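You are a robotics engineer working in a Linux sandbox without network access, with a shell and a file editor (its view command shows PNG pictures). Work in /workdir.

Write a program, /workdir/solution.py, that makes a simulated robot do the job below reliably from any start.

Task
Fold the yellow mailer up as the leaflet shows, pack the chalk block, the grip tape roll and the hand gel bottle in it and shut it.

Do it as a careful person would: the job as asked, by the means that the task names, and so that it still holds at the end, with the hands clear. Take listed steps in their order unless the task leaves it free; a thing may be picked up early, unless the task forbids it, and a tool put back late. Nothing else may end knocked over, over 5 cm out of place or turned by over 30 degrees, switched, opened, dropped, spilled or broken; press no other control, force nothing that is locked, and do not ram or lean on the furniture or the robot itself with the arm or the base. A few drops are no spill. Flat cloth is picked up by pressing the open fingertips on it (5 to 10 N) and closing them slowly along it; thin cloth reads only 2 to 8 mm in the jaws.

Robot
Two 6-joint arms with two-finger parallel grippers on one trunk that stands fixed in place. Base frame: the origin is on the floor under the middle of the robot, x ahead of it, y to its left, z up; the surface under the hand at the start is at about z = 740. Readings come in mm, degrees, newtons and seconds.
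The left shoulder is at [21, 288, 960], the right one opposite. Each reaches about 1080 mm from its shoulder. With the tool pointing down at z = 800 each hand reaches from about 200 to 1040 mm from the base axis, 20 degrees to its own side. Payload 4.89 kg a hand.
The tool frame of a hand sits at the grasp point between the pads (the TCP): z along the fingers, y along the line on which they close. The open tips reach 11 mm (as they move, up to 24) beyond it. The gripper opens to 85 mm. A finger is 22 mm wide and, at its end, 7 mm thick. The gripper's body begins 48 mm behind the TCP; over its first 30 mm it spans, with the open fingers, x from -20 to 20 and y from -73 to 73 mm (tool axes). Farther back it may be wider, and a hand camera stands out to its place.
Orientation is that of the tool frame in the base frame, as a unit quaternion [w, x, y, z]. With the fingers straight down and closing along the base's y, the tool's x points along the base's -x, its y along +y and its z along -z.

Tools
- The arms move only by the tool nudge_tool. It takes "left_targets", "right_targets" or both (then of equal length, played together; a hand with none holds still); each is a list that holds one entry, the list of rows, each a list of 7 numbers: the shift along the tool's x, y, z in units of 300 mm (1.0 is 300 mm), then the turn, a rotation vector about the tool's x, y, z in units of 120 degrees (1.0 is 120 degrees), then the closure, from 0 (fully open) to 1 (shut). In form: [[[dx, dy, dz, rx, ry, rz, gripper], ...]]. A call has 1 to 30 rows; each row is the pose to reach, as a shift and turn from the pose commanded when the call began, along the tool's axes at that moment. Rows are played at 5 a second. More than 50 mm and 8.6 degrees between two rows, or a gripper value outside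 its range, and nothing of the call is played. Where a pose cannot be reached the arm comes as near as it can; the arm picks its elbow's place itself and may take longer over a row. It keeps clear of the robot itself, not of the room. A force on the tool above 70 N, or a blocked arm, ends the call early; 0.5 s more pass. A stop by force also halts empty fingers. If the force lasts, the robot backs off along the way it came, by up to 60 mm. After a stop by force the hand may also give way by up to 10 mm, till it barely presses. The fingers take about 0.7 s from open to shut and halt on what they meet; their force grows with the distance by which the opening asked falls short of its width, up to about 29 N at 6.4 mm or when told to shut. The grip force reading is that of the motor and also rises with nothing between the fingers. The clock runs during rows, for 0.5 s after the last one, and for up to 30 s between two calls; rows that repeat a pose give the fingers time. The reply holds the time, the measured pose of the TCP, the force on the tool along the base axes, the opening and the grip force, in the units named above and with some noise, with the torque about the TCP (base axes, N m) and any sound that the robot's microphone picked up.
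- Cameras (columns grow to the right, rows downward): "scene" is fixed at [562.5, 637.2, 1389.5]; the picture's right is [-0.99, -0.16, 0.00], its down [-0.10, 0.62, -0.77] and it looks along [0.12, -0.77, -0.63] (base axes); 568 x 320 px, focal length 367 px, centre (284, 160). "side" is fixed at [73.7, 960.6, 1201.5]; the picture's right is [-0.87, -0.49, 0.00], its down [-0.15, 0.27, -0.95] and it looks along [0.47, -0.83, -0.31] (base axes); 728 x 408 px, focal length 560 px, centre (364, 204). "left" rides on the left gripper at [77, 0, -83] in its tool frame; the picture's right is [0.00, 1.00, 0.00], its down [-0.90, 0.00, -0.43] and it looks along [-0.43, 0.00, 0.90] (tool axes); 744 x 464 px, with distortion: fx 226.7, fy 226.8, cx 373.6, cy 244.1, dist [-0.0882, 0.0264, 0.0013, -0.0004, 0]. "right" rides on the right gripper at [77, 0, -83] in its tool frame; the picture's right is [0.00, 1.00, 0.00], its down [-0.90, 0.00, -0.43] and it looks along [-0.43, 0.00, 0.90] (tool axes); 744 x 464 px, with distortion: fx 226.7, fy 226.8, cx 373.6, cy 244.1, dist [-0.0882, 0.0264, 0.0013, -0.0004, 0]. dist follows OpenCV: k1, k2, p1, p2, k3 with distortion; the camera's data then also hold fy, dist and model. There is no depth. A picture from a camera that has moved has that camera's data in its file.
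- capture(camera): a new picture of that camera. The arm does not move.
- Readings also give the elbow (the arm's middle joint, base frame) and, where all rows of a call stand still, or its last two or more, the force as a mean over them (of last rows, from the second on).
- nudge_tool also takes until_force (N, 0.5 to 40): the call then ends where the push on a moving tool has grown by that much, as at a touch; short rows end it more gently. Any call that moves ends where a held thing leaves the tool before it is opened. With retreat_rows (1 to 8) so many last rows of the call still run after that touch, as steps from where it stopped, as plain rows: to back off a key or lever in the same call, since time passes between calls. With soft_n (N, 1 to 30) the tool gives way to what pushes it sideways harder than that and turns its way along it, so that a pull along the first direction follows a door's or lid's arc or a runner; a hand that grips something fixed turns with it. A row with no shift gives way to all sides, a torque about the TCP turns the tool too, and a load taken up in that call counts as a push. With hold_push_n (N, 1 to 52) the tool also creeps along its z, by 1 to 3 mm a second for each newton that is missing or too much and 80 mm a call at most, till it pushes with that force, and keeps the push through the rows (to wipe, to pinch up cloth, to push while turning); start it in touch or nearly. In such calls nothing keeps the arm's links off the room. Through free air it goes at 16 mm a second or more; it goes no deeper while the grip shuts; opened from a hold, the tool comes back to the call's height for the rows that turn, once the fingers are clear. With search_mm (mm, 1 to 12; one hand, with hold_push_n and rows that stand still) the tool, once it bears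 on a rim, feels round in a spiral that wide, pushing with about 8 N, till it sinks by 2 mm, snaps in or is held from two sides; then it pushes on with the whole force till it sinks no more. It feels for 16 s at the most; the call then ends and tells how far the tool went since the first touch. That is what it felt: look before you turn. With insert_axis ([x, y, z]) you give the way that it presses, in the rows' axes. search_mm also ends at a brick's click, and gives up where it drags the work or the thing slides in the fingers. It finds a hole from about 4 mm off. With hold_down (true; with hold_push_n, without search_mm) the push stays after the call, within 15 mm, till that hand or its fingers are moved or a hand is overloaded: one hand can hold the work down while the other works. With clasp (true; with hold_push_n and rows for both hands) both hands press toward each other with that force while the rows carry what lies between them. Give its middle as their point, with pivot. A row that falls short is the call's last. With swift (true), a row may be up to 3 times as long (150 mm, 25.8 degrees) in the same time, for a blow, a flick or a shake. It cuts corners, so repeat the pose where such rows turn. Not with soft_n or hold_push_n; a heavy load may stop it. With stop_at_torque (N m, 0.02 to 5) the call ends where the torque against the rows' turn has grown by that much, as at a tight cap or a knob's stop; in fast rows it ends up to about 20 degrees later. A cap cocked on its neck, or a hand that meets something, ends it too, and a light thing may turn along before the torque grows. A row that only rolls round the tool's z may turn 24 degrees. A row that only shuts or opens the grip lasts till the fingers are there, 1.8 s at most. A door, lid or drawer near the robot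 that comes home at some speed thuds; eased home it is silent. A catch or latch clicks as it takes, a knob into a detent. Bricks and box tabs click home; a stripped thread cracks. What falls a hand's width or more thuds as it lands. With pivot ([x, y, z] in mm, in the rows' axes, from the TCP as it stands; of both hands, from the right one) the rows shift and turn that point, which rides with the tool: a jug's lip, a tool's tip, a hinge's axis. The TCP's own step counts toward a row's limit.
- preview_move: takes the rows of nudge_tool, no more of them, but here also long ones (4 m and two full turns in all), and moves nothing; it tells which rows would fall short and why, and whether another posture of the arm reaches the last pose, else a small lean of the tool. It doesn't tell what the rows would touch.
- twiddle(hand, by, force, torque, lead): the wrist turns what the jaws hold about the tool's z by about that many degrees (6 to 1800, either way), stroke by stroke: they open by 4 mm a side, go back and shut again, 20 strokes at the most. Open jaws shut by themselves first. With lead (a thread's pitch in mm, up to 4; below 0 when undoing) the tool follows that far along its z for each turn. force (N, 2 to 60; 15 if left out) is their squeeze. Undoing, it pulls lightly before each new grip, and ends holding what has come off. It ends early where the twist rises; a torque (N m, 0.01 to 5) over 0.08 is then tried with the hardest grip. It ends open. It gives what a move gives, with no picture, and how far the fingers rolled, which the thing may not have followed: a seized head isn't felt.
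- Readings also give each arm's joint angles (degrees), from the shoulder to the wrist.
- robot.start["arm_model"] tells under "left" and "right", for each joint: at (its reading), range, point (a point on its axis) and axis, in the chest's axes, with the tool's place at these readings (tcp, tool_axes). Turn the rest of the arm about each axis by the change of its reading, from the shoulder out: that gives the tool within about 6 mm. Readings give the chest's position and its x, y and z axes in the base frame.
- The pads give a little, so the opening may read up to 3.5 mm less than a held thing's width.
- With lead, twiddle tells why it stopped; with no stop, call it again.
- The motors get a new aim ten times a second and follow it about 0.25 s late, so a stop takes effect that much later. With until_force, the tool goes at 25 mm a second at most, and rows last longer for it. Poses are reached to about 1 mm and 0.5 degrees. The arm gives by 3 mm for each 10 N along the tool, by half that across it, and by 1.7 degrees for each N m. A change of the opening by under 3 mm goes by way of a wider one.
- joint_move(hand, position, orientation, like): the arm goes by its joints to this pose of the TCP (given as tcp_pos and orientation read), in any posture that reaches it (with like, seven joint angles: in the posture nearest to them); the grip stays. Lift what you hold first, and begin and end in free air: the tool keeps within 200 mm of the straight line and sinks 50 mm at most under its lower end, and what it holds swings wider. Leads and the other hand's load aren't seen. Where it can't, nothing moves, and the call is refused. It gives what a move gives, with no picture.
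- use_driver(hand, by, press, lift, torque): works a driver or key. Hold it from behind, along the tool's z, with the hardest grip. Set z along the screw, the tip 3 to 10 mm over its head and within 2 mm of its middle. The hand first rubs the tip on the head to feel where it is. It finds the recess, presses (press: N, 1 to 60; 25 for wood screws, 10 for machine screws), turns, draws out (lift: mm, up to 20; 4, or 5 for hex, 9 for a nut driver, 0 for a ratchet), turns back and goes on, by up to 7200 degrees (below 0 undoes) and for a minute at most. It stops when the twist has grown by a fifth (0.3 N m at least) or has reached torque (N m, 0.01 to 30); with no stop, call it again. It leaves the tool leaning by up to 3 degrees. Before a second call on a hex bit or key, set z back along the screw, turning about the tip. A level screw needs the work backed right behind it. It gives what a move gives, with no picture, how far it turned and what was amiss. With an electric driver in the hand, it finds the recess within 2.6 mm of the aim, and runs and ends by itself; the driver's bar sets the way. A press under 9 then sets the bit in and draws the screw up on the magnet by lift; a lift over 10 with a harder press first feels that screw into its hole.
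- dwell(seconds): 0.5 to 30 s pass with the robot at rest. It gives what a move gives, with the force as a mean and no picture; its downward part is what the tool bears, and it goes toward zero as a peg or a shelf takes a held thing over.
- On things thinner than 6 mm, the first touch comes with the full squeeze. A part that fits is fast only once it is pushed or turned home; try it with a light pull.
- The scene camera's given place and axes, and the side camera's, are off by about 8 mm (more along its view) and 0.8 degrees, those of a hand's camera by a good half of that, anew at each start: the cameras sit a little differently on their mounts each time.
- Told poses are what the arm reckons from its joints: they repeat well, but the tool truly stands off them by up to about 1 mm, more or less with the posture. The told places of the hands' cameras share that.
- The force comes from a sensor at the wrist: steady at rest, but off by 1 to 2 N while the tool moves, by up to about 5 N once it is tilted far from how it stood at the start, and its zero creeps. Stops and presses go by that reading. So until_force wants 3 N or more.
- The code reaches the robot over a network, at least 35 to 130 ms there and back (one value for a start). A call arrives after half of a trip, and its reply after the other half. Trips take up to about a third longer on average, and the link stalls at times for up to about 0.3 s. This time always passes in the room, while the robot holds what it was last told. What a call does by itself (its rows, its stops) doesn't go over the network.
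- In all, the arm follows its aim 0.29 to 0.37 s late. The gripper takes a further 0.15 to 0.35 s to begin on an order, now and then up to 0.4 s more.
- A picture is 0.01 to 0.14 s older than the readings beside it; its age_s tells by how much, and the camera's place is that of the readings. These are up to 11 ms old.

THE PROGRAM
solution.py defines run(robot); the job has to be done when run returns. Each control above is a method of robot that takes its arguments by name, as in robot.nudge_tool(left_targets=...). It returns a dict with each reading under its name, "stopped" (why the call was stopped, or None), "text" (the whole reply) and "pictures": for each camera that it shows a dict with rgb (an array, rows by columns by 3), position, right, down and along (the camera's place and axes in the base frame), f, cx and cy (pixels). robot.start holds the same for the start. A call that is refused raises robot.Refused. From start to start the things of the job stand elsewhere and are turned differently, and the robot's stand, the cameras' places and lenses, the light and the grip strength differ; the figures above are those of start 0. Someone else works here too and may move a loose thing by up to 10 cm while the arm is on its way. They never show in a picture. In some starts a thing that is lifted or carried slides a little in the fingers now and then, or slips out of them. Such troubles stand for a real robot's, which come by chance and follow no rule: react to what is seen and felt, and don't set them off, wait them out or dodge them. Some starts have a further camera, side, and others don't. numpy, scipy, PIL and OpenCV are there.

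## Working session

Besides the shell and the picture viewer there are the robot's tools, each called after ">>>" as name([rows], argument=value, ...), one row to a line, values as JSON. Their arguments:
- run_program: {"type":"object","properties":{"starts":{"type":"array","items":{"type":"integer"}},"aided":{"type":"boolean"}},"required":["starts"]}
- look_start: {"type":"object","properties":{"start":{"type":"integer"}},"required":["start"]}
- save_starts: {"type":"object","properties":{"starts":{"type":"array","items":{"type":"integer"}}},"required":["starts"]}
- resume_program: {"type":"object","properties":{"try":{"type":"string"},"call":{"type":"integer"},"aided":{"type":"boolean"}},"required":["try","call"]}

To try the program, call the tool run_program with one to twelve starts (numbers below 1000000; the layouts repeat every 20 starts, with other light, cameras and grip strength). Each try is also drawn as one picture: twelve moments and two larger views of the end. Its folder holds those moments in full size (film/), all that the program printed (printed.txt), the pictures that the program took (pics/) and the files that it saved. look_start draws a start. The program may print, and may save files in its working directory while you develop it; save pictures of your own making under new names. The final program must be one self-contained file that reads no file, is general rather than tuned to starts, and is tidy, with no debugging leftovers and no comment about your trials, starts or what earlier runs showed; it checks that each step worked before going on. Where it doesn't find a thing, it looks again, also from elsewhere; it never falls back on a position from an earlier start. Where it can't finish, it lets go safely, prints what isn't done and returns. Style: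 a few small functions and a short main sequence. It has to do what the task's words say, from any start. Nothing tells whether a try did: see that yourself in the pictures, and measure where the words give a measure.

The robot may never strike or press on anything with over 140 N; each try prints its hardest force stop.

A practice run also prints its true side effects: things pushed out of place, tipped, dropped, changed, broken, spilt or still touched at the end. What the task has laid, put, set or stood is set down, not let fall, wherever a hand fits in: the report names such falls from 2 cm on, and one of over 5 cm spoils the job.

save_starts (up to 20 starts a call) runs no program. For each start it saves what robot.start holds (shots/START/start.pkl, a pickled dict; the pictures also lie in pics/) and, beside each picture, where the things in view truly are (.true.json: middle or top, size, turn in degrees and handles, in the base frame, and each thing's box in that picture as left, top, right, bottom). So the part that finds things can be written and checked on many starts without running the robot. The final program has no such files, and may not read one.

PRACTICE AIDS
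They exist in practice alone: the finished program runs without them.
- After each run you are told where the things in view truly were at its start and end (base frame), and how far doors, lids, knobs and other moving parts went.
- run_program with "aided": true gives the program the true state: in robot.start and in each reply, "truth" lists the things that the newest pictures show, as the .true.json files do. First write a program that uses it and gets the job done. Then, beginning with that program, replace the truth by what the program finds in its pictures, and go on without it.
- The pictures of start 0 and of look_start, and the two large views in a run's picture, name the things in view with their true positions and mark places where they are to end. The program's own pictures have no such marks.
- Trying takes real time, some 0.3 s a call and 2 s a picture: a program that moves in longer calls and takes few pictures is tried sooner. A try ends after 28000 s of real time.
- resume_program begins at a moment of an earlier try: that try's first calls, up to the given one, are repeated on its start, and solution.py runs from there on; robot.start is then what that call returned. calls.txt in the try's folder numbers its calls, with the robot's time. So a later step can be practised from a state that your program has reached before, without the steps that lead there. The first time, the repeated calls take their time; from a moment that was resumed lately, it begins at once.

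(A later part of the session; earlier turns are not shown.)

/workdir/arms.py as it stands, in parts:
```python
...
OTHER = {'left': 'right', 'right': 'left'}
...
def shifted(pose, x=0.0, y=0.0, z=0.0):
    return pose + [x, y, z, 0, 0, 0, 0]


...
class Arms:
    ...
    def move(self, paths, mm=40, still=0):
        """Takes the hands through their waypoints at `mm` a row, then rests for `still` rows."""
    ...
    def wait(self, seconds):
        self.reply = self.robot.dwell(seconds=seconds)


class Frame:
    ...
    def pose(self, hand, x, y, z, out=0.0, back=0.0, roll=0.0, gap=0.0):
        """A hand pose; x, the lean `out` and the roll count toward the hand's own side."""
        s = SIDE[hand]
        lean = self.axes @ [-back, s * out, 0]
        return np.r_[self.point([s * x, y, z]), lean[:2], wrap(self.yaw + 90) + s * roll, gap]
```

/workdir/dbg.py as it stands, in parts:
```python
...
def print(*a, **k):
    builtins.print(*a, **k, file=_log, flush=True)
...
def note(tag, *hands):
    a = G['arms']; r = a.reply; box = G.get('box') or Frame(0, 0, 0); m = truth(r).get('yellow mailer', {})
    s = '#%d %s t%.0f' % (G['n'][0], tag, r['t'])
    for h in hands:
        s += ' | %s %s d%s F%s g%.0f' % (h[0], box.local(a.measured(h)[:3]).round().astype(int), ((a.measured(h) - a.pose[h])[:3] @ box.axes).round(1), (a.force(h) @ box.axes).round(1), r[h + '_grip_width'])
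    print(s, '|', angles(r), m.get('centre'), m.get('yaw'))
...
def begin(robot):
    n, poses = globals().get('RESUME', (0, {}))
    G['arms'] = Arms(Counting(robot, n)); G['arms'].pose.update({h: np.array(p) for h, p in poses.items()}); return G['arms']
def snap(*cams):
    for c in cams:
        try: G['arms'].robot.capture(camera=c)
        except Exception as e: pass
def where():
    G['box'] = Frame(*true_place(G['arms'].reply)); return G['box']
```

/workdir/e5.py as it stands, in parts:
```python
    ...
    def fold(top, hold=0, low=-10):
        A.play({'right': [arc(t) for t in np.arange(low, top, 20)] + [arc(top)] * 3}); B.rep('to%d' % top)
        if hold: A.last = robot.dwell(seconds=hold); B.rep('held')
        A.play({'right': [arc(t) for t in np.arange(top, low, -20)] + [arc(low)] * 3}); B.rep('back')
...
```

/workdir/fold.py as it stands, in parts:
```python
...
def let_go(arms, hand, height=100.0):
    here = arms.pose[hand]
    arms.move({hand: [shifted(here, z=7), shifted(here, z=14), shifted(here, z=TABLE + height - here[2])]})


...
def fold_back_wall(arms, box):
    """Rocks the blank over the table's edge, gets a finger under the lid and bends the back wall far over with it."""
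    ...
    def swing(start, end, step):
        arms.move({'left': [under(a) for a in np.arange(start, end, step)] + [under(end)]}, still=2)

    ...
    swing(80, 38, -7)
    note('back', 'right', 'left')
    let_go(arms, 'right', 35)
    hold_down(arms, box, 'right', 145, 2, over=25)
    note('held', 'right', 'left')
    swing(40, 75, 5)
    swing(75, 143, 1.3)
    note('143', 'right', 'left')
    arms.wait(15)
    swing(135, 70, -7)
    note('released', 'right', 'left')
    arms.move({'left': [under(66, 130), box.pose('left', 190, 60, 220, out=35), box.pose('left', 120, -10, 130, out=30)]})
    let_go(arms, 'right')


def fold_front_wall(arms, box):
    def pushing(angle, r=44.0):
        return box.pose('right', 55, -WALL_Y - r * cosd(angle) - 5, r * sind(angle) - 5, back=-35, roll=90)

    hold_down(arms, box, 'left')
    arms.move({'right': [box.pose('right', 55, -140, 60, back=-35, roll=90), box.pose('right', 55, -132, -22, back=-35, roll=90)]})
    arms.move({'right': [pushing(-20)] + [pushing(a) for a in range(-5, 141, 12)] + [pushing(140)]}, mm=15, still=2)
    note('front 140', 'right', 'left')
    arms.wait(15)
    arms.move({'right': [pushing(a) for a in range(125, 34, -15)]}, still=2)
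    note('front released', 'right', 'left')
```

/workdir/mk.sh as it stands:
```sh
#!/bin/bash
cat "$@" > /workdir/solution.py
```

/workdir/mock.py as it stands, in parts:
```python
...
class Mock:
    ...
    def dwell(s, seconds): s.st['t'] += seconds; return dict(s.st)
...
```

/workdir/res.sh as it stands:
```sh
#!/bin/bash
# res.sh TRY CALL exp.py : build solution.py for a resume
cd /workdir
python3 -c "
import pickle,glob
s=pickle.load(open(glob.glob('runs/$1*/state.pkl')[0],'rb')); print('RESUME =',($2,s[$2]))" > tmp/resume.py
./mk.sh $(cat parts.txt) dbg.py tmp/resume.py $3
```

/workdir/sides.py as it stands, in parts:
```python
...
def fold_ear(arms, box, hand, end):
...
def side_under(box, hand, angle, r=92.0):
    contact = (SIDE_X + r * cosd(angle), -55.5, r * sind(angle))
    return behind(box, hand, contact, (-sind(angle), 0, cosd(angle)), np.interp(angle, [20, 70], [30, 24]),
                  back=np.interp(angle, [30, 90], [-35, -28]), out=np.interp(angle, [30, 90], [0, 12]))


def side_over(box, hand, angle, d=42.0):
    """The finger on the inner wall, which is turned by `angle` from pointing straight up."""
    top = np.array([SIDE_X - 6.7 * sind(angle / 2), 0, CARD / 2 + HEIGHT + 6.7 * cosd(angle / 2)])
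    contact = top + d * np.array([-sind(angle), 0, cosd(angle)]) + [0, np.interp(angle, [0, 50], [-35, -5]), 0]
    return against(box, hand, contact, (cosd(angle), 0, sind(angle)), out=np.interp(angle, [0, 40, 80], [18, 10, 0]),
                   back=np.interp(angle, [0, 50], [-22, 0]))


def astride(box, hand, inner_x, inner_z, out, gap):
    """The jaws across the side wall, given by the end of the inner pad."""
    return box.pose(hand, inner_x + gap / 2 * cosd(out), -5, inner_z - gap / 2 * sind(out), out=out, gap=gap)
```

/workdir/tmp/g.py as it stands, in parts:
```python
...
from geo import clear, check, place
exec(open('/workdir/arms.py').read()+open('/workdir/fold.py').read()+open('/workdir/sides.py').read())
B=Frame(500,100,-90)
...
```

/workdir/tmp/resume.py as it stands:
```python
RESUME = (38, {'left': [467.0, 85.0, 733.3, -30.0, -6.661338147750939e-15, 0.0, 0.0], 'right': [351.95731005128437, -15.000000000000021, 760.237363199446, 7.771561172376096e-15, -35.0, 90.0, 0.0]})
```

```bash
cd /workdir && ./lg; ./sheet '' 3 520
```

```text
22:18
runs/021_start18
#41 ear t133 | r [ 68 -28  18] d[ 0.3 -0.8 -0.1] F[ 1.  -0.3 -0.7] g0 | bwall=80 fwall=79 lbear=-1 lfear=-1 rbear=-1 rfear=146 rwtop=1 [456.0, 40.0, 741.0] -89.0
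#42 ear released t136 | r [164 -34  92] d[ 0.7 -0.3 -0.2] F[-0.5 -0.1 -1.1] g0 | bwall=80 fwall=77 lbear=-1 lfear=-1 lid=1 rfear=81 rwtop=1 [456.0, 40.0, 741.0] -89.0
#44 ear t144 | r [68 28 18] d[ 0.4 -0.7 -0.5] F[ 0.3 -0.4  0.5] g0 | bwall=76 fwall=77 lbear=-1 lfear=-1 rbear=144 rfear=81 rlwing=-1 rwtop=1 [456.0, 40.0, 741.0] -89.0
#45 ear released t146 | r [163  32  93] d[ 0.4 -1.2 -0.1] F[-0.1 -0.5 -1.4] g0 | bwall=76 fwall=77 lbear=-1 lfear=-1 rbear=80 rlwing=-1 rwtop=1 [456.0, 40.0, 741.0] -89.0
#48 ready t149 | r [190 -79 -41] d[ 0.4 -0.6  0.3] F[-0.2  0.5  1.9] g0 | bwall=76 fwall=77 lbear=-1 lfear=-1 rfear=81 rwtop=1 [456.0, 40.0, 741.0] -89.0
#49 under t150 | r [189 -49 -40] d[ 0.7 -0.1  0. ] F[-0.1  0.9  1.7] g0 | bwall=76 fwall=77 lbear=-1 lfear=-1 rfear=81 rwtop=1 [456.0, 40.0, 741.0] -89.0
#51 s20 t152 | r [194 -50  -1] d[ 0.9 -0.8 -0.3] F[ 0.1 -1.2 -0.2] g0 | bwall=76 fwall=77 lbear=-1 lfear=-1 rfear=81 riwall=3 rowall=12 rwtop=4 [456.0, 40.0, 741.0] -89.0
#52 s45 t155 | r [177 -48  37] d[ 0.8 -1.3 -0.6] F[ 1.  -1.5  0.4] g0 | bwall=76 fwall=77 lbear=-1 lfear=-1 rfear=81 riwall=4 rowall=38 rwtop=6 [456.0, 40.0, 741.0] -89.0
#53 s70 t157 | r [140 -45  63] d[ 0.3 -0.6 -0.4] F[ 0.7 -0.4  1.6] g0 | bwall=75 fwall=77 lbear=-1 lfear=-1 rbear=82 rfear=83 riwall=4 rowall=67 rwtop=5 [456.0, 40.0, 741.0] -89.0
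#54 s90 t159 | r [107 -44  69] d[ 1.  -0.5 -0.3] F[1.7 0.2 0.7] g0 | bwall=75 fwall=77 lbear=-1 lfear=-1 rbear=91 rfear=91 riwall=4 rowall=91 rwtop=5 [456.0, 40.0, 741.0] -89.0
#57 o0 t162 | r [112 -35 105] d[ 0.8 -0.5 -0.2] F[0.6 0.5 0.2] g0 | bwall=75 fwall=77 lbear=-1 lfear=-1 rfear=88 riwall=3 rowall=85 rwtop=4 [456.0, 40.0, 741.0] -89.0
#58 o25 t164 | r [ 89 -21 105] d[ 0.3 -1.  -0.1] F[ 1.4  0.1 -0.2] g0 | bwall=75 fwall=77 lbear=-1 lfear=-1 rfear=93 riwall=9 rlwing=-1 rowall=91 rwtop=10 [456.0, 40.0, 741.0] -89.0
#59 o50 t166 | r [67 -6 94] d[ 0.7 -1.1  0.1] F[ 2.4 -0.4  1.1] g0 | bwall=75 fwall=76 lbear=-1 lfear=-1 rbear=106 rfear=107 riwall=13 rlwing=-1 rowall=94 rwtop=27 [456.0, 40.0, 741.0] -89.0
#60 o70 t168 | r [56 -6 80] d[ 0.1 -0.7  0.3] F[1.6 0.8 1.1] g0 | bwall=75 fwall=76 lbear=-1 lfear=-1 rbear=105 rfear=106 riwall=13 rowall=94 rwtop=48 [456.0, 40.0, 741.0] -89.0
#61 o85 t170 | r [53 -6 67] d[ 0.6 -0.6  0.4] F[0.4 1.4 2.2] g0 | bwall=75 fwall=76 lbear=-1 lfear=-1 rbear=105 rfear=104 riwall=18 rowall=93 rwtop=60 [456.0, 40.0, 741.0] -89.0
```

View /workdir/tmp/sheet.png

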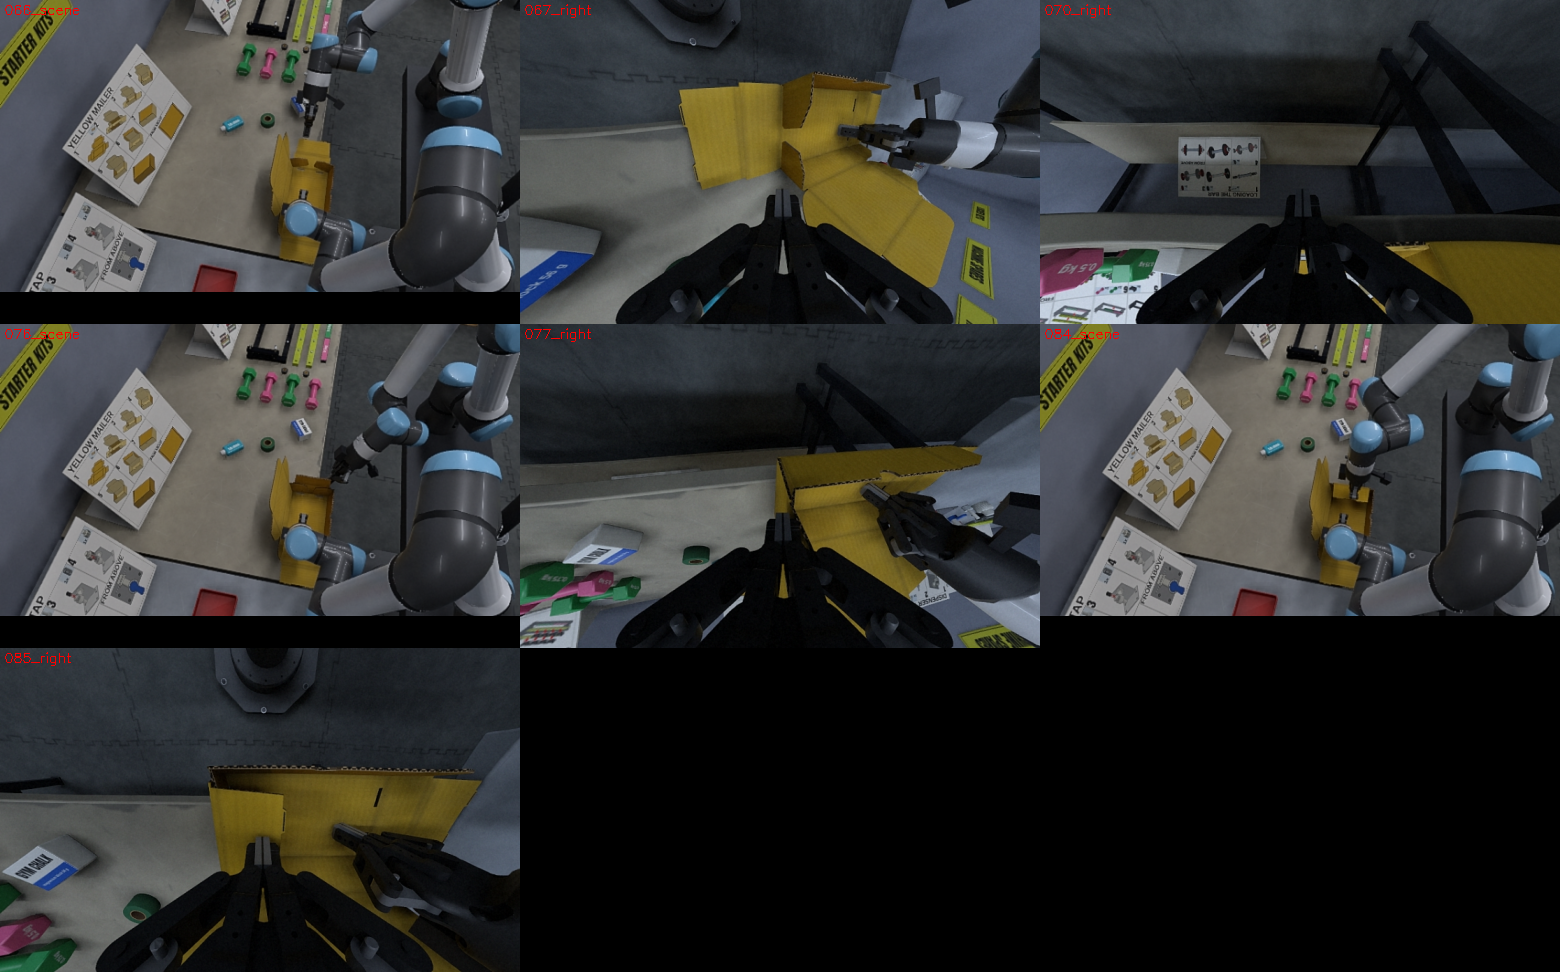

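```bash
cd /workdir && cat > e8.py <<'EOF'
def run(robot):
    arms = begin(robot); box = where(); h = 'right'
    try:
        for k in ((51,65,0,15),(51,65,0,35),(51,64,0,56),(51,58,12,56),(52,48,15,55),(53,38,15,54),(55,28,15,52),(66,24,10,38),(78,22,5,24),(86,22,0,14),(95,22,0,0)):
            arms.move({h: [astride(box, h, *k)]}, mm=6, still=3); note(str(k), h)
            if k[3] in (54, 38, 14, 0): snap('right')
        arms.move({h: [astride(box, h, 82, 22, 0, 26)]}, still=4); note('open', h)
        let_go(arms, h, 130); note('up', h); snap('right', 'left', 'scene')
    except Failed as e:
        print('FAILED', e); note('failed', 'left', 'right')
EOF
./res.sh 021 61 e8.py
```

```text
(no output)
```

>>> resume_program(try="021_start18", call=61, aided=true)

```text
start 18: the program ran to its end; ended at 186 s after 11 calls; force stops 1, the hardest at 70 N; side effects: kit box is still touched; kit box right side is still touched; kit box right inner is still touched; picture: runs/022_start18/film.png
truly, at the start (base frame, mm): yellow mailer middle [629.0, 56.0, 741.0], turned -95.0 degrees; chalk block middle [527.0, -310.0, 755.0], turned 124.0 degrees; yellow mailer inside top [633.0, 55.0, 743.0], turned -95.0 degrees; grip tape roll middle [633.0, -220.0, 752.0], turned -27.0 degrees; hand gel bottle middle [755.0, -178.0, 751.0], turned 43.0 degrees; yellow mailer front wall middle [544.0, 63.0, 741.0], turned to 0.0 degrees (shut 90.0, open 0.0); yellow mailer left front ear middle [555.0, 184.0, 741.0], turned to -0.0 degrees (shut 90.0, open 0.0); yellow mailer left outer wall middle [640.0, 181.0, 741.0], turned to -0.0 degrees (shut 90.0, open 0.0); yellow mailer left wall top middle [643.0, 212.0, 741.0], turned to 0.0 degrees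 (shut 90.0, open 0.0); yellow mailer left inner wall middle [646.0, 242.0, 741.0], turned to 0.0 degrees (shut 90.0, open 0.0); yellow mailer right front ear middle [534.0, -57.0, 741.0], turned to -0.0 degrees (shut 90.0, open 0.0); yellow mailer back wall middle [716.0, 48.0, 741.0], turned to -0.0 degrees (shut 90.0, open 0.0); yellow mailer left back ear middle [725.0, 169.0, 741.0], turned to 0.0 degrees (shut 90.0, open 0.0); vinyl hand weight middle [594.0, -490.0, 764.0], turned 0.0 degrees; yellow mailer right outer wall middle [619.0, -70.0, 741.0], turned to -0.0 degrees (shut 90.0, open 0.0); vinyl hand weight middle [506.0, -490.0, 761.0], turned 0.0 degrees
truly, at the end (base frame, mm): yellow mailer middle [456.0, 39.0, 741.0], turned -89.0 degrees; chalk block middle [527.0, -310.0, 755.0], turned 124.0 degrees; yellow mailer inside top [460.0, 40.0, 743.0], turned -89.0 degrees; grip tape roll middle [633.0, -220.0, 752.0], turned -27.0 degrees; hand gel bottle middle [755.0, -178.0, 751.0], turned 43.0 degrees; yellow mailer right inner wall middle [458.0, -41.0, 778.0], turned to 105.2 degrees (shut 90.0, open 0.0); yellow mailer right wall top middle [458.0, -57.0, 799.0], turned to 45.1 degrees (shut 90.0, open 0.0); yellow mailer right outer wall middle [458.0, -59.0, 769.0], turned to 88.9 degrees (shut 90.0, open 0.0); yellow mailer right front ear middle [419.0, -57.0, 773.0], turned to 89.2 degrees (shut 90.0, open 0.0); yellow mailer right back ear middle [497.0, -55.0, 773.0], turned to 89.2 degrees (shut 90.0, open 0.0); yellow mailer left outer wall middle [454.0, 165.0, 742.0], turned to 0.2 degrees (shut 90.0, open 0.0); yellow mailer back wall middle [521.0, 41.0, 769.0], turned to 78.1 degrees (shut 90.0, open 0.0); yellow mailer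 left back ear middle [519.0, 162.0, 767.0], turned to -0.9 degrees (shut 90.0, open 0.0); yellow mailer front wall middle [392.0, 38.0, 768.0], turned to 78.1 degrees (shut 90.0, open 0.0); yellow mailer left front ear middle [389.0, 159.0, 767.0], turned to -1.2 degrees (shut 90.0, open 0.0); yellow mailer left wall top middle [453.0, 196.0, 742.0], turned to -0.0 degrees (shut 90.0, open 0.0)
truly, parts that move: yellow mailer front wall turns from 90 (shut) to 0 (open) degrees: 0 at the start, 0 to 80.5 on the way, 78.1 at the end; yellow mailer left front ear turns from 90 (shut) to 0 (open) degrees: -0 at the start, -1.3 to -0 on the way, -1.2 at the end; yellow mailer left outer wall turns from 90 (shut) to 0 (open) degrees: -0 at the start, -0 to 0.2 on the way, 0.2 at the end; yellow mailer left wall top turns from 90 (shut) to 0 (open) degrees: 0 at the start, 0 to 0 on the way, -0 at the end; yellow mailer left inner wall turns from 90 (shut) to 0 (open) degrees: 0 at the start, 0 to 0 on the way, -0 at the end; yellow mailer right front ear turns from 90 (shut) to 0 (open) degrees: -0 at the start, -1.3 to 145.5 on the way, 89.2 at the end; yellow mailer back wall turns from 90 (shut) to 0 (open) degrees: -0 at the start, -0 to 79.6 on the way, 78.1 at the end; yellow mailer left back ear turns from 90 (shut) to 0 (open) degrees: 0 at the start, -1 to 0 on the way, -0.9 at the end
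```

```bash
cd /workdir && ./lg; ./sheet '' 3 520
```

```text
22:21
runs/022_start18
#62 (51, 65, 0, 15) t171 | r [59 -5 66] d[ 0.3 -0.2  0.8] F[-0.4 -1.   2. ] g15 | bwall=76 fwall=77 lbear=-1 lfear=-1 rbear=104 rfear=104 riwall=18 rowall=93 rwtop=64 [456.0, 40.0, 741.0] -89.0
#63 (51, 65, 0, 35) t173 | r [69 -5 66] d[ 0.5 -0.4  0.9] F[-0.9 -0.6  1.7] g35 | bwall=76 fwall=77 lbear=-1 lfear=-1 rbear=96 rfear=95 riwall=20 rlwing=-1 rowall=88 rwtop=67 [456.0, 40.0, 741.0] -89.0
#64 (51, 64, 0, 56) t175 | r [79 -5 65] d[ 0.  -0.3  0.9] F[-0.5 -0.7  1.9] g56 | bwall=76 fwall=77 lbear=-1 lfear=-1 rbear=96 rfear=95 riwall=20 rlwing=-1 rowall=88 rwtop=67 [456.0, 40.0, 741.0] -89.0
#65 (51, 58, 12, 56) t176 | r [78 -5 53] d[-0.   0.1  0.8] F[-0.8 -0.2  2.8] g56 | bwall=77 fwall=77 lbear=-1 lfear=-1 rbear=95 rfear=94 riwall=29 rowall=88 rwtop=66 [456.0, 40.0, 741.0] -89.0
#66 (52, 48, 15, 55) t179 | r [79 -5 42] d[ 0.3 -0.2  1.2] F[-0.5  0.8  2. ] g56 | bwall=77 fwall=77 lbear=-1 lfear=-1 rbear=93 rfear=92 riwall=47 rowall=88 rwtop=60 [456.0, 40.0, 741.0] -89.0
#67 (53, 38, 15, 54) t181 | r [79 -5 32] d[-0.2 -0.1  0.6] F[-0.5  0.5  1.1] g54 | bwall=77 fwall=77 lbear=-1 lfear=-1 rbear=92 rfear=92 riwall=64 rowall=88 rwtop=57 [456.0, 40.0, 741.0] -89.0
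#69 (55, 28, 15, 52) t183 | r [80 -5 22] d[ 0.3 -0.4  0.7] F[-0.9  0.4  1.9] g53 | bwall=78 fwall=77 lbear=-1 lfear=-1 rbear=89 rfear=89 riwall=78 rowall=88 rwtop=54 [456.0, 40.0, 741.0] -89.0
#70 (66, 24, 10, 38) t185 | r [84 -6 21] d[-1.1 -0.6  0.3] F[-6.1  1.   0. ] g38 | bwall=78 fwall=78 lbear=-1 lfear=-1 rbear=89 rfear=89 riwall=95 rowall=88 rwtop=48 [456.0, 40.0, 741.0] -89.0
   #72: stopped in row 3 (left hand): the force on the tool passed its limit at 70 N (the readings are from after the stop); the commanded pose is now the measured one
FAILED stopped in row 3 (left hand): the force on the tool passed its limit at 70 N (the readings are from after the stop); the commanded pose is now the measured one
#72 failed t186 | l [-46  14   5] d[-0.7  2.  11.7] F[-10.6  -6.3  51.9] g0 | r [86 -6 21] d[0. 0. 0.] F[-4.3 -2.   3.9] g29 | bwall=78 fwall=78 lbear=-1 lfear=-1 rbear=89 rfear=89 riwall=105 rowall=89 rwtop=45 [456.0, 39.0, 741.0] -89.0
```

View /workdir/tmp/sheet.png

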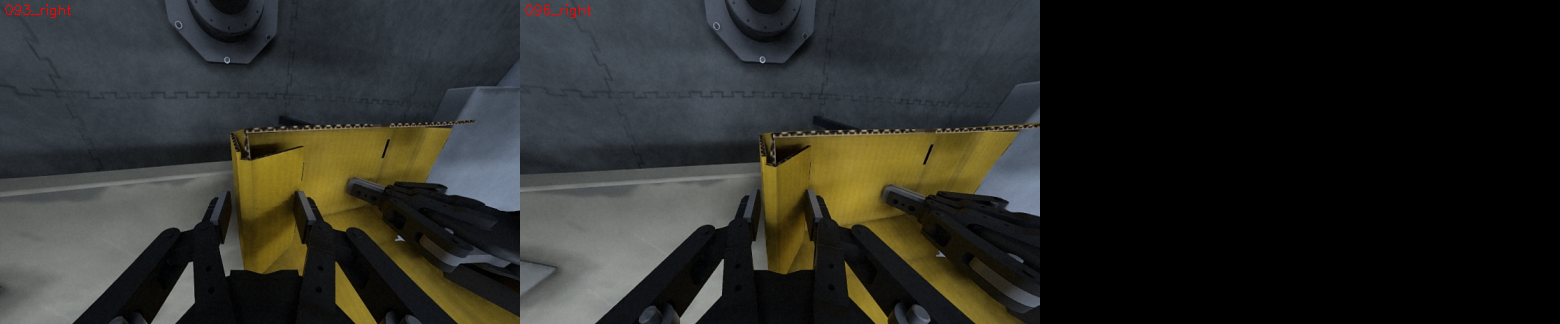

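```bash
cd /workdir
cat > e8.py <<'EOF'
def run(robot):
    arms = begin(robot); box = where(); h = 'right'
    try:
        let_go(arms, 'left', 30); note('holder off', h)
        for k in ((62,24,8,42),(68,22,4,35),(74,22,2,28),(80,22,0,21),(85,22,0,16),(88,22,0,12),(92,22,0,6),(95,22,0,0)):
            arms.move({h: [astride(box, h, *k)]}, mm=6, still=3); note(str(k), h)
            if k[3] in (21, 12, 0): snap('right')
        arms.move({h: [shifted(arms.pose[h], z=-8)]}, mm=2, still=3); note('down', h)
        arms.move({h: [astride(box, h, 82, 16, 0, 26)]}, still=4); note('open', h); snap('right')
    except Failed as e:
        print('FAILED', e); note('failed', 'left', 'right')
EOF
./res.sh 022 69 e8.py
```

```text
(no output)
```

>>> resume_program(try="022_start18", call=69, aided=true)

```text
start 18: the program ran to its end; ended at 210 s after 16 calls; force stops 0; side effects: kit box right side is still touched; kit box right inner is still touched; picture: runs/023_start18/film.png
truly, at the start (base frame, mm): yellow mailer middle [629.0, 56.0, 741.0], turned -95.0 degrees; chalk block middle [527.0, -310.0, 755.0], turned 124.0 degrees; yellow mailer inside top [633.0, 55.0, 743.0], turned -95.0 degrees; grip tape roll middle [633.0, -220.0, 752.0], turned -27.0 degrees; hand gel bottle middle [755.0, -178.0, 751.0], turned 43.0 degrees; yellow mailer front wall middle [544.0, 63.0, 741.0], turned to 0.0 degrees (shut 90.0, open 0.0); yellow mailer left front ear middle [555.0, 184.0, 741.0], turned to -0.0 degrees (shut 90.0, open 0.0); yellow mailer left outer wall middle [640.0, 181.0, 741.0], turned to -0.0 degrees (shut 90.0, open 0.0); yellow mailer left wall top middle [643.0, 212.0, 741.0], turned to 0.0 degrees (shut 90.0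, open 0.0); yellow mailer left inner wall middle [646.0, 242.0, 741.0], turned to 0.0 degrees (shut 90.0, open 0.0); yellow mailer right front ear middle [534.0, -57.0, 741.0], turned to -0.0 degrees (shut 90.0, open 0.0); yellow mailer back wall middle [716.0, 48.0, 741.0], turned to -0.0 degrees (shut 90.0, open 0.0); yellow mailer left back ear middle [725.0, 169.0, 741.0], turned to 0.0 degrees (shut 90.0, open 0.0); vinyl hand weight middle [594.0, -490.0, 764.0], turned 0.0 degrees; yellow mailer right outer wall middle [619.0, -70.0, 741.0], turned to -0.0 degrees (shut 90.0, open 0.0); vinyl hand weight middle [506.0, -490.0, 761.0], turned 0.0 degrees
truly, at the end (base frame, mm): yellow mailer middle [457.0, 32.0, 742.0], turned -89.0 degrees; chalk block middle [527.0, -310.0, 755.0], turned 124.0 degrees; yellow mailer inside top [461.0, 32.0, 743.0], turned -89.0 degrees; grip tape roll middle [633.0, -220.0, 752.0], turned -27.0 degrees; hand gel bottle middle [755.0, -178.0, 751.0], turned 43.0 degrees; yellow mailer right inner wall middle [459.0, -51.0, 776.0], turned to 105.3 degrees (shut 90.0, open 0.0); yellow mailer right outer wall middle [459.0, -67.0, 769.0], turned to 88.8 degrees (shut 90.0, open 0.0); yellow mailer right wall top middle [459.0, -64.0, 799.0], turned to 52.7 degrees (shut 90.0, open 0.0); yellow mailer right front ear middle [423.0, -64.0, 771.0], turned to 89.3 degrees (shut 90.0, open 0.0); yellow mailer right back ear middle [496.0, -62.0, 771.0], turned to 89.3 degrees (shut 90.0, open 0.0); yellow mailer left outer wall middle [454.0, 158.0, 741.0], turned to 0.0 degrees (shut 90.0, open 0.0); yellow mailer left back ear middle [517.0, 155.0, 767.0], turned to -0.9 degrees (shut 90.0, open 0.0); yellow mailer back wall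 middle [520.0, 34.0, 769.0], turned to 82.1 degrees (shut 90.0, open 0.0); yellow mailer left front ear middle [391.0, 152.0, 767.0], turned to -1.2 degrees (shut 90.0, open 0.0); yellow mailer left lid wing middle [528.0, 141.0, 854.0], turned to -0.0 degrees (shut 90.0, open 0.0); yellow mailer front wall middle [394.0, 31.0, 769.0], turned to 82.1 degrees (shut 90.0, open 0.0)
truly, parts that move: yellow mailer front wall turns from 90 (shut) to 0 (open) degrees: 0 at the start, 0 to 82.1 on the way, 82.1 at the end; yellow mailer left front ear turns from 90 (shut) to 0 (open) degrees: -0 at the start, -1.2 to -0 on the way, -1.2 at the end; yellow mailer left outer wall turns from 90 (shut) to 0 (open) degrees: -0 at the start, -0 to 0.4 on the way, 0 at the end; yellow mailer left wall top turns from 90 (shut) to 0 (open) degrees: 0 at the start, 0 to 0 on the way, -0 at the end; yellow mailer left inner wall turns from 90 (shut) to 0 (open) degrees: 0 at the start, 0 to 0 on the way, 0 at the end; yellow mailer right front ear turns from 90 (shut) to 0 (open) degrees: -0 at the start, -0 to 104.2 on the way, 89.3 at the end; yellow mailer back wall turns from 90 (shut) to 0 (open) degrees: -0 at the start, -0 to 82.2 on the way, 82.1 at the end; yellow mailer left back ear turns from 90 (shut) to 0 (open) degrees: 0 at the start, -0.9 to 0 on the way, -0.9 at the end
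```

```bash
cd /workdir && ./lg; ./sheet '' 2 700 200 120 560 330
```

```text
22:25
runs/023_start18
#70 holder off t184 | r [80 -5 21] d[ 0.3 -0.3  0.2] F[-1.   0.4  0.9] g53 | bwall=78 fwall=78 lbear=-1 lfear=-1 rbear=89 rfear=89 riwall=78 rowall=87 rwtop=54 [456.0, 39.0, 741.0] -89.0
#71 (62, 24, 8, 42) t186 | r [83 -5 21] d[ 0.3 -0.2  0.3] F[-0.   0.7  0.3] g42 | bwall=78 fwall=78 lbear=-1 lfear=-1 rbear=89 rfear=89 riwall=87 rowall=88 rwtop=51 [456.0, 36.0, 741.0] -89.0
#72 (68, 22, 4, 35) t188 | r [85 -5 20] d[ 0.   0.2 -0.5] F[-0.1  0.1 -0.5] g34 | bwall=78 fwall=78 lbear=-1 lfear=-1 rbear=89 rfear=89 riwall=100 rowall=89 rwtop=47 [457.0, 38.0, 742.0] -89.0
   #73: stopped in row 4 (right hand): the held thing left the tool; the commanded pose is now the measured one
#74 (74, 22, 2, 28) t192 | r [88 -5 22] d[ 0.3 -0.1  0.7] F[-0.7 -0.4 -0.4] g28 | bwall=79 fwall=79 lbear=-1 lfear=-1 rbear=89 rfear=89 riwall=107 rowall=89 rwtop=45 [456.0, 38.0, 741.0] -89.0
#75 (80, 22, 0, 21) t194 | r [90 -5 23] d[-0.4 -0.   0.6] F[-0.1 -0.9 -0.2] g22 | bwall=80 fwall=80 lbear=-1 lfear=-1 rbear=89 rfear=89 riwall=112 rowall=89 rwtop=48 [456.0, 38.0, 742.0] -89.0
#77 (85, 22, 0, 16) t196 | r [93 -4 22] d[0.  0.6 0.2] F[ 0.2 -0.  -0.3] g18 | bwall=81 fwall=81 lbear=-1 lfear=-1 rbear=90 rfear=90 riwall=114 rowall=90 rwtop=52 [457.0, 38.0, 742.0] -89.0
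#78 (88, 22, 0, 12) t198 | r [94 -5 22] d[ 0.1 -0.1  0. ] F[-0.4 -0.  -0.2] g13 | bwall=82 fwall=82 lbear=-1 lfear=-1 rbear=90 rfear=90 riwall=120 rowall=90 rwtop=54 [457.0, 39.0, 742.0] -89.0
#80 (92, 22, 0, 6) t200 | r [95 -5 22] d[0.3 0.  0.3] F[-0.3  0.2  0.1] g9 | bwall=82 fwall=82 lbear=-1 lfear=-1 rbear=90 rfear=90 riwall=121 rowall=90 rwtop=58 [457.0, 40.0, 742.0] -89.0
#81 (95, 22, 0, 0) t206 | r [95 -5 22] d[0.2 0.  0.3] F[-0.4  0.1  0.1] g9 | bwall=82 fwall=82 lbear=-1 lfear=-1 rbear=90 rfear=90 riwall=120 rowall=90 rwtop=59 [457.0, 40.0, 742.0] -89.0
#83 down t208 | r [95 -5 22] d[0.  0.2 8.1] F[ 2.9 -4.3 20.2] g9 | bwall=82 fwall=82 lbear=-1 lfear=-1 rbear=90 rfear=90 riwall=119 rowall=90 rwtop=60 [457.0, 40.0, 741.0] -89.0
#84 open t210 | r [95 -5 16] d[ 0.  -0.   0.2] F[-0.3 -0.3  1.7] g26 | bwall=82 fwall=82 lbear=-1 lfear=-1 rbear=89 rfear=89 riwall=105 rowall=89 rwtop=53 [457.0, 32.0, 742.0] -89.0
```

View /workdir/tmp/sheet.png

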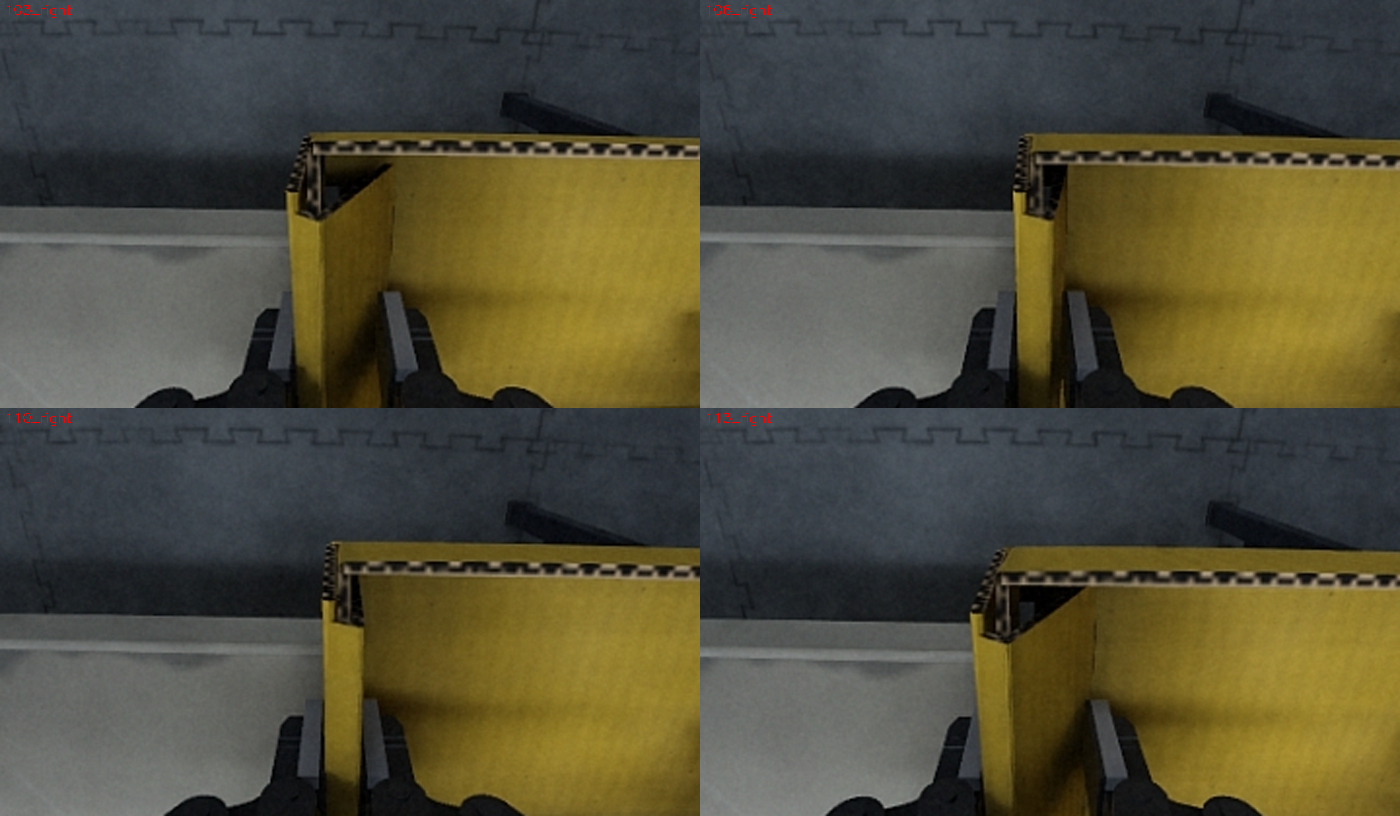

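```bash
cd /workdir
python3 - <<'EOF'
s=open('/workdir/fold.py').read()
s=s.replace("arms.wait(15)","arms.wait(40)").replace("swing(135, 70, -7)","swing(135, 76, -7)").replace("range(125, 34, -15)","range(125, 49, -15)")
open('/workdir/fold.py','w').write(s)
s=open('/workdir/arms.py').read()
s=s.replace("""        self.reply = self.robot.dwell(seconds=seconds)
""","""        parts = int(np.ceil(seconds / 30))
        for _ in range(parts):
            self.reply = self.robot.dwell(seconds=seconds / parts)
""")
open('/workdir/arms.py','w').write(s)
s=open('/workdir/sides.py').read()
s+='''

def roll_side(arms, box, hand):
    """Raises a side wall from under its overhanging corner, rolls the inner wall over and pinches the tabs home."""
    start = side_under(box, hand, -4)
    arms.move({hand: [box.pose(hand, 190, -70, 90, back=-25), shifted(start, *(box.axes @ [0, -30, 30])), shifted(start, *(box.axes @ [0, -30, 0]))]})
    arms.move({hand: [start]}, mm=12)
    arms.move({hand: [side_under(box, hand, a) for a in range(0, 89, 4)]}, still=1)
    note('side up', hand)
    arms.move({hand: [side_over(box, hand, a) for a in range(0, 86, 5)]}, mm=8, still=1)
    note('side over', hand)
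    for k in ((51, 65, 0, 20), (51, 64, 0, 40), (51, 63, 0, 56), (51, 56, 12, 56), (52, 42, 15, 55), (55, 28, 15, 52)):
        arms.move({hand: [astride(box, hand, *k)]}, mm=6, still=1)
        note(str(k), hand)
    let_go(arms, OTHER[hand], 30)
    for k in ((62, 24, 8, 42), (68, 22, 4, 35), (74, 22, 2, 28), (80, 22, 0, 21), (85, 22, 0, 16), (88, 22, 0, 12), (92, 22, 0, 6), (95, 22, 0, 0)):
        arms.move({hand: [astride(box, hand, *k)]}, mm=6, still=1)
        note(str(k), hand)
    arms.move({hand: [astride(box, hand, 82, 22, 0, 26)]}, still=4)
    note('open', hand)
'''
open('/workdir/sides.py','w').write(s)
EOF
cat > e8.py <<'EOF'
def run(robot):
    arms = begin(robot); h = 'right'
    try:
        fold_back_wall(arms, where()); snap('scene'); arms.wait(.5); note('back done')
        fold_front_wall(arms, where()); snap('scene'); arms.wait(.5); note('front done'); box = where()
        arms.move({h: [box.pose(h, 110, -110, 90, back=-25, roll=40)]})
        fold_ear(arms, box, h, -1); fold_ear(arms, box, h, 1)
        roll_side(arms, box, h); snap('right')
    except Failed as e:
        print('FAILED', e); note('failed', 'left', 'right')
EOF
./res.sh 016 7 e8.py
```

```text
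(no output)
```

>>> resume_program(try="016_start18", call=7, aided=true)

```text
start 18: the program ran to its end; ended at 241 s after 59 calls; force stops 0; side effects: kit box right side is still touched; kit box right inner is still touched; picture: runs/024_start18/film.png
truly, at the start (base frame, mm): yellow mailer middle [629.0, 56.0, 741.0], turned -95.0 degrees; chalk block middle [527.0, -310.0, 755.0], turned 124.0 degrees; yellow mailer inside top [633.0, 55.0, 743.0], turned -95.0 degrees; grip tape roll middle [633.0, -220.0, 752.0], turned -27.0 degrees; hand gel bottle middle [755.0, -178.0, 751.0], turned 43.0 degrees; yellow mailer front wall middle [544.0, 63.0, 741.0], turned to 0.0 degrees (shut 90.0, open 0.0); yellow mailer left front ear middle [555.0, 184.0, 741.0], turned to -0.0 degrees (shut 90.0, open 0.0); yellow mailer left outer wall middle [640.0, 181.0, 741.0], turned to -0.0 degrees (shut 90.0, open 0.0); yellow mailer left wall top middle [643.0, 212.0, 741.0], turned to 0.0 degrees (shut 90.0, open 0.0); yellow mailer left inner wall middle [646.0, 242.0, 741.0], turned to 0.0 degrees (shut 90.0, open 0.0); yellow mailer right front ear middle [534.0, -57.0, 741.0], turned to -0.0 degrees (shut 90.0, open 0.0); yellow mailer back wall middle [716.0, 48.0, 741.0], turned to -0.0 degrees (shut 90.0, open 0.0); yellow mailer left back ear middle [725.0, 169.0, 741.0], turned to 0.0 degrees (shut 90.0, open 0.0); vinyl hand weight middle [594.0, -490.0, 764.0], turned 0.0 degrees; yellow mailer right outer wall middle [619.0, -70.0, 741.0], turned to -0.0 degrees (shut 90.0, open 0.0); vinyl hand weight middle [506.0, -490.0, 761.0], turned 0.0 degrees
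truly, at the end (base frame, mm): yellow mailer middle [458.0, 32.0, 741.0], turned -88.0 degrees; chalk block middle [527.0, -310.0, 755.0], turned 124.0 degrees; yellow mailer inside top [462.0, 32.0, 743.0], turned -88.0 degrees; grip tape roll middle [633.0, -220.0, 752.0], turned -27.0 degrees; hand gel bottle middle [755.0, -178.0, 751.0], turned 43.0 degrees; yellow mailer right inner wall middle [460.0, -51.0, 776.0], turned to 102.7 degrees (shut 90.0, open 0.0); yellow mailer right wall top middle [461.0, -65.0, 799.0], turned to 52.8 degrees (shut 90.0, open 0.0); yellow mailer right outer wall middle [461.0, -67.0, 769.0], turned to 88.5 degrees (shut 90.0, open 0.0); yellow mailer right front ear middle [424.0, -64.0, 771.0], turned to 89.2 degrees (shut 90.0, open 0.0); yellow mailer right back ear middle [498.0, -62.0, 771.0], turned to 89.2 degrees (shut 90.0, open 0.0); yellow mailer left outer wall middle [455.0, 158.0, 742.0], turned to 0.1 degrees (shut 90.0, open 0.0); yellow mailer left back ear middle [518.0, 155.0, 767.0], turned to -0.8 degrees (shut 90.0, open 0.0); yellow mailer back wall middle [521.0, 34.0, 769.0], turned to 82.0 degrees (shut 90.0, open 0.0); yellow mailer left front ear middle [392.0, 151.0, 767.0], turned to -1.0 degrees (shut 90.0, open 0.0); yellow mailer left lid wing middle [529.0, 141.0, 854.0], turned to -0.0 degrees (shut 90.0, open 0.0); yellow mailer front wall middle [395.0, 30.0, 768.0], turned to 82.0 degrees (shut 90.0, open 0.0)
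truly, parts that move: yellow mailer front wall turns from 90 (shut) to 0 (open) degrees: 0 at the start, -0.1 to 136.3 on the way, 82 at the end; yellow mailer left front ear turns from 90 (shut) to 0 (open) degrees: -0 at the start, -3.7 to -0 on the way, -1 at the end; yellow mailer left outer wall turns from 90 (shut) to 0 (open) degrees: -0 at the start, -0 to 0.1 on the way, 0.1 at the end; yellow mailer left wall top turns from 90 (shut) to 0 (open) degrees: 0 at the start, 0 to 0 on the way, -0 at the end; yellow mailer left inner wall turns from 90 (shut) to 0 (open) degrees: 0 at the start, 0 to 0 on the way, -0 at the end; yellow mailer right front ear turns from 90 (shut) to 0 (open) degrees: -0 at the start, -3.7 to 144.8 on the way, 89.2 at the end; yellow mailer back wall turns from 90 (shut) to 0 (open) degrees: -0 at the start, -0.3 to 110.8 on the way, 82 at the end; yellow mailer left back ear turns from 90 (shut) to 0 (open) degrees: 0 at the start, -0.9 to 0 on the way, -0.8 at the end
```

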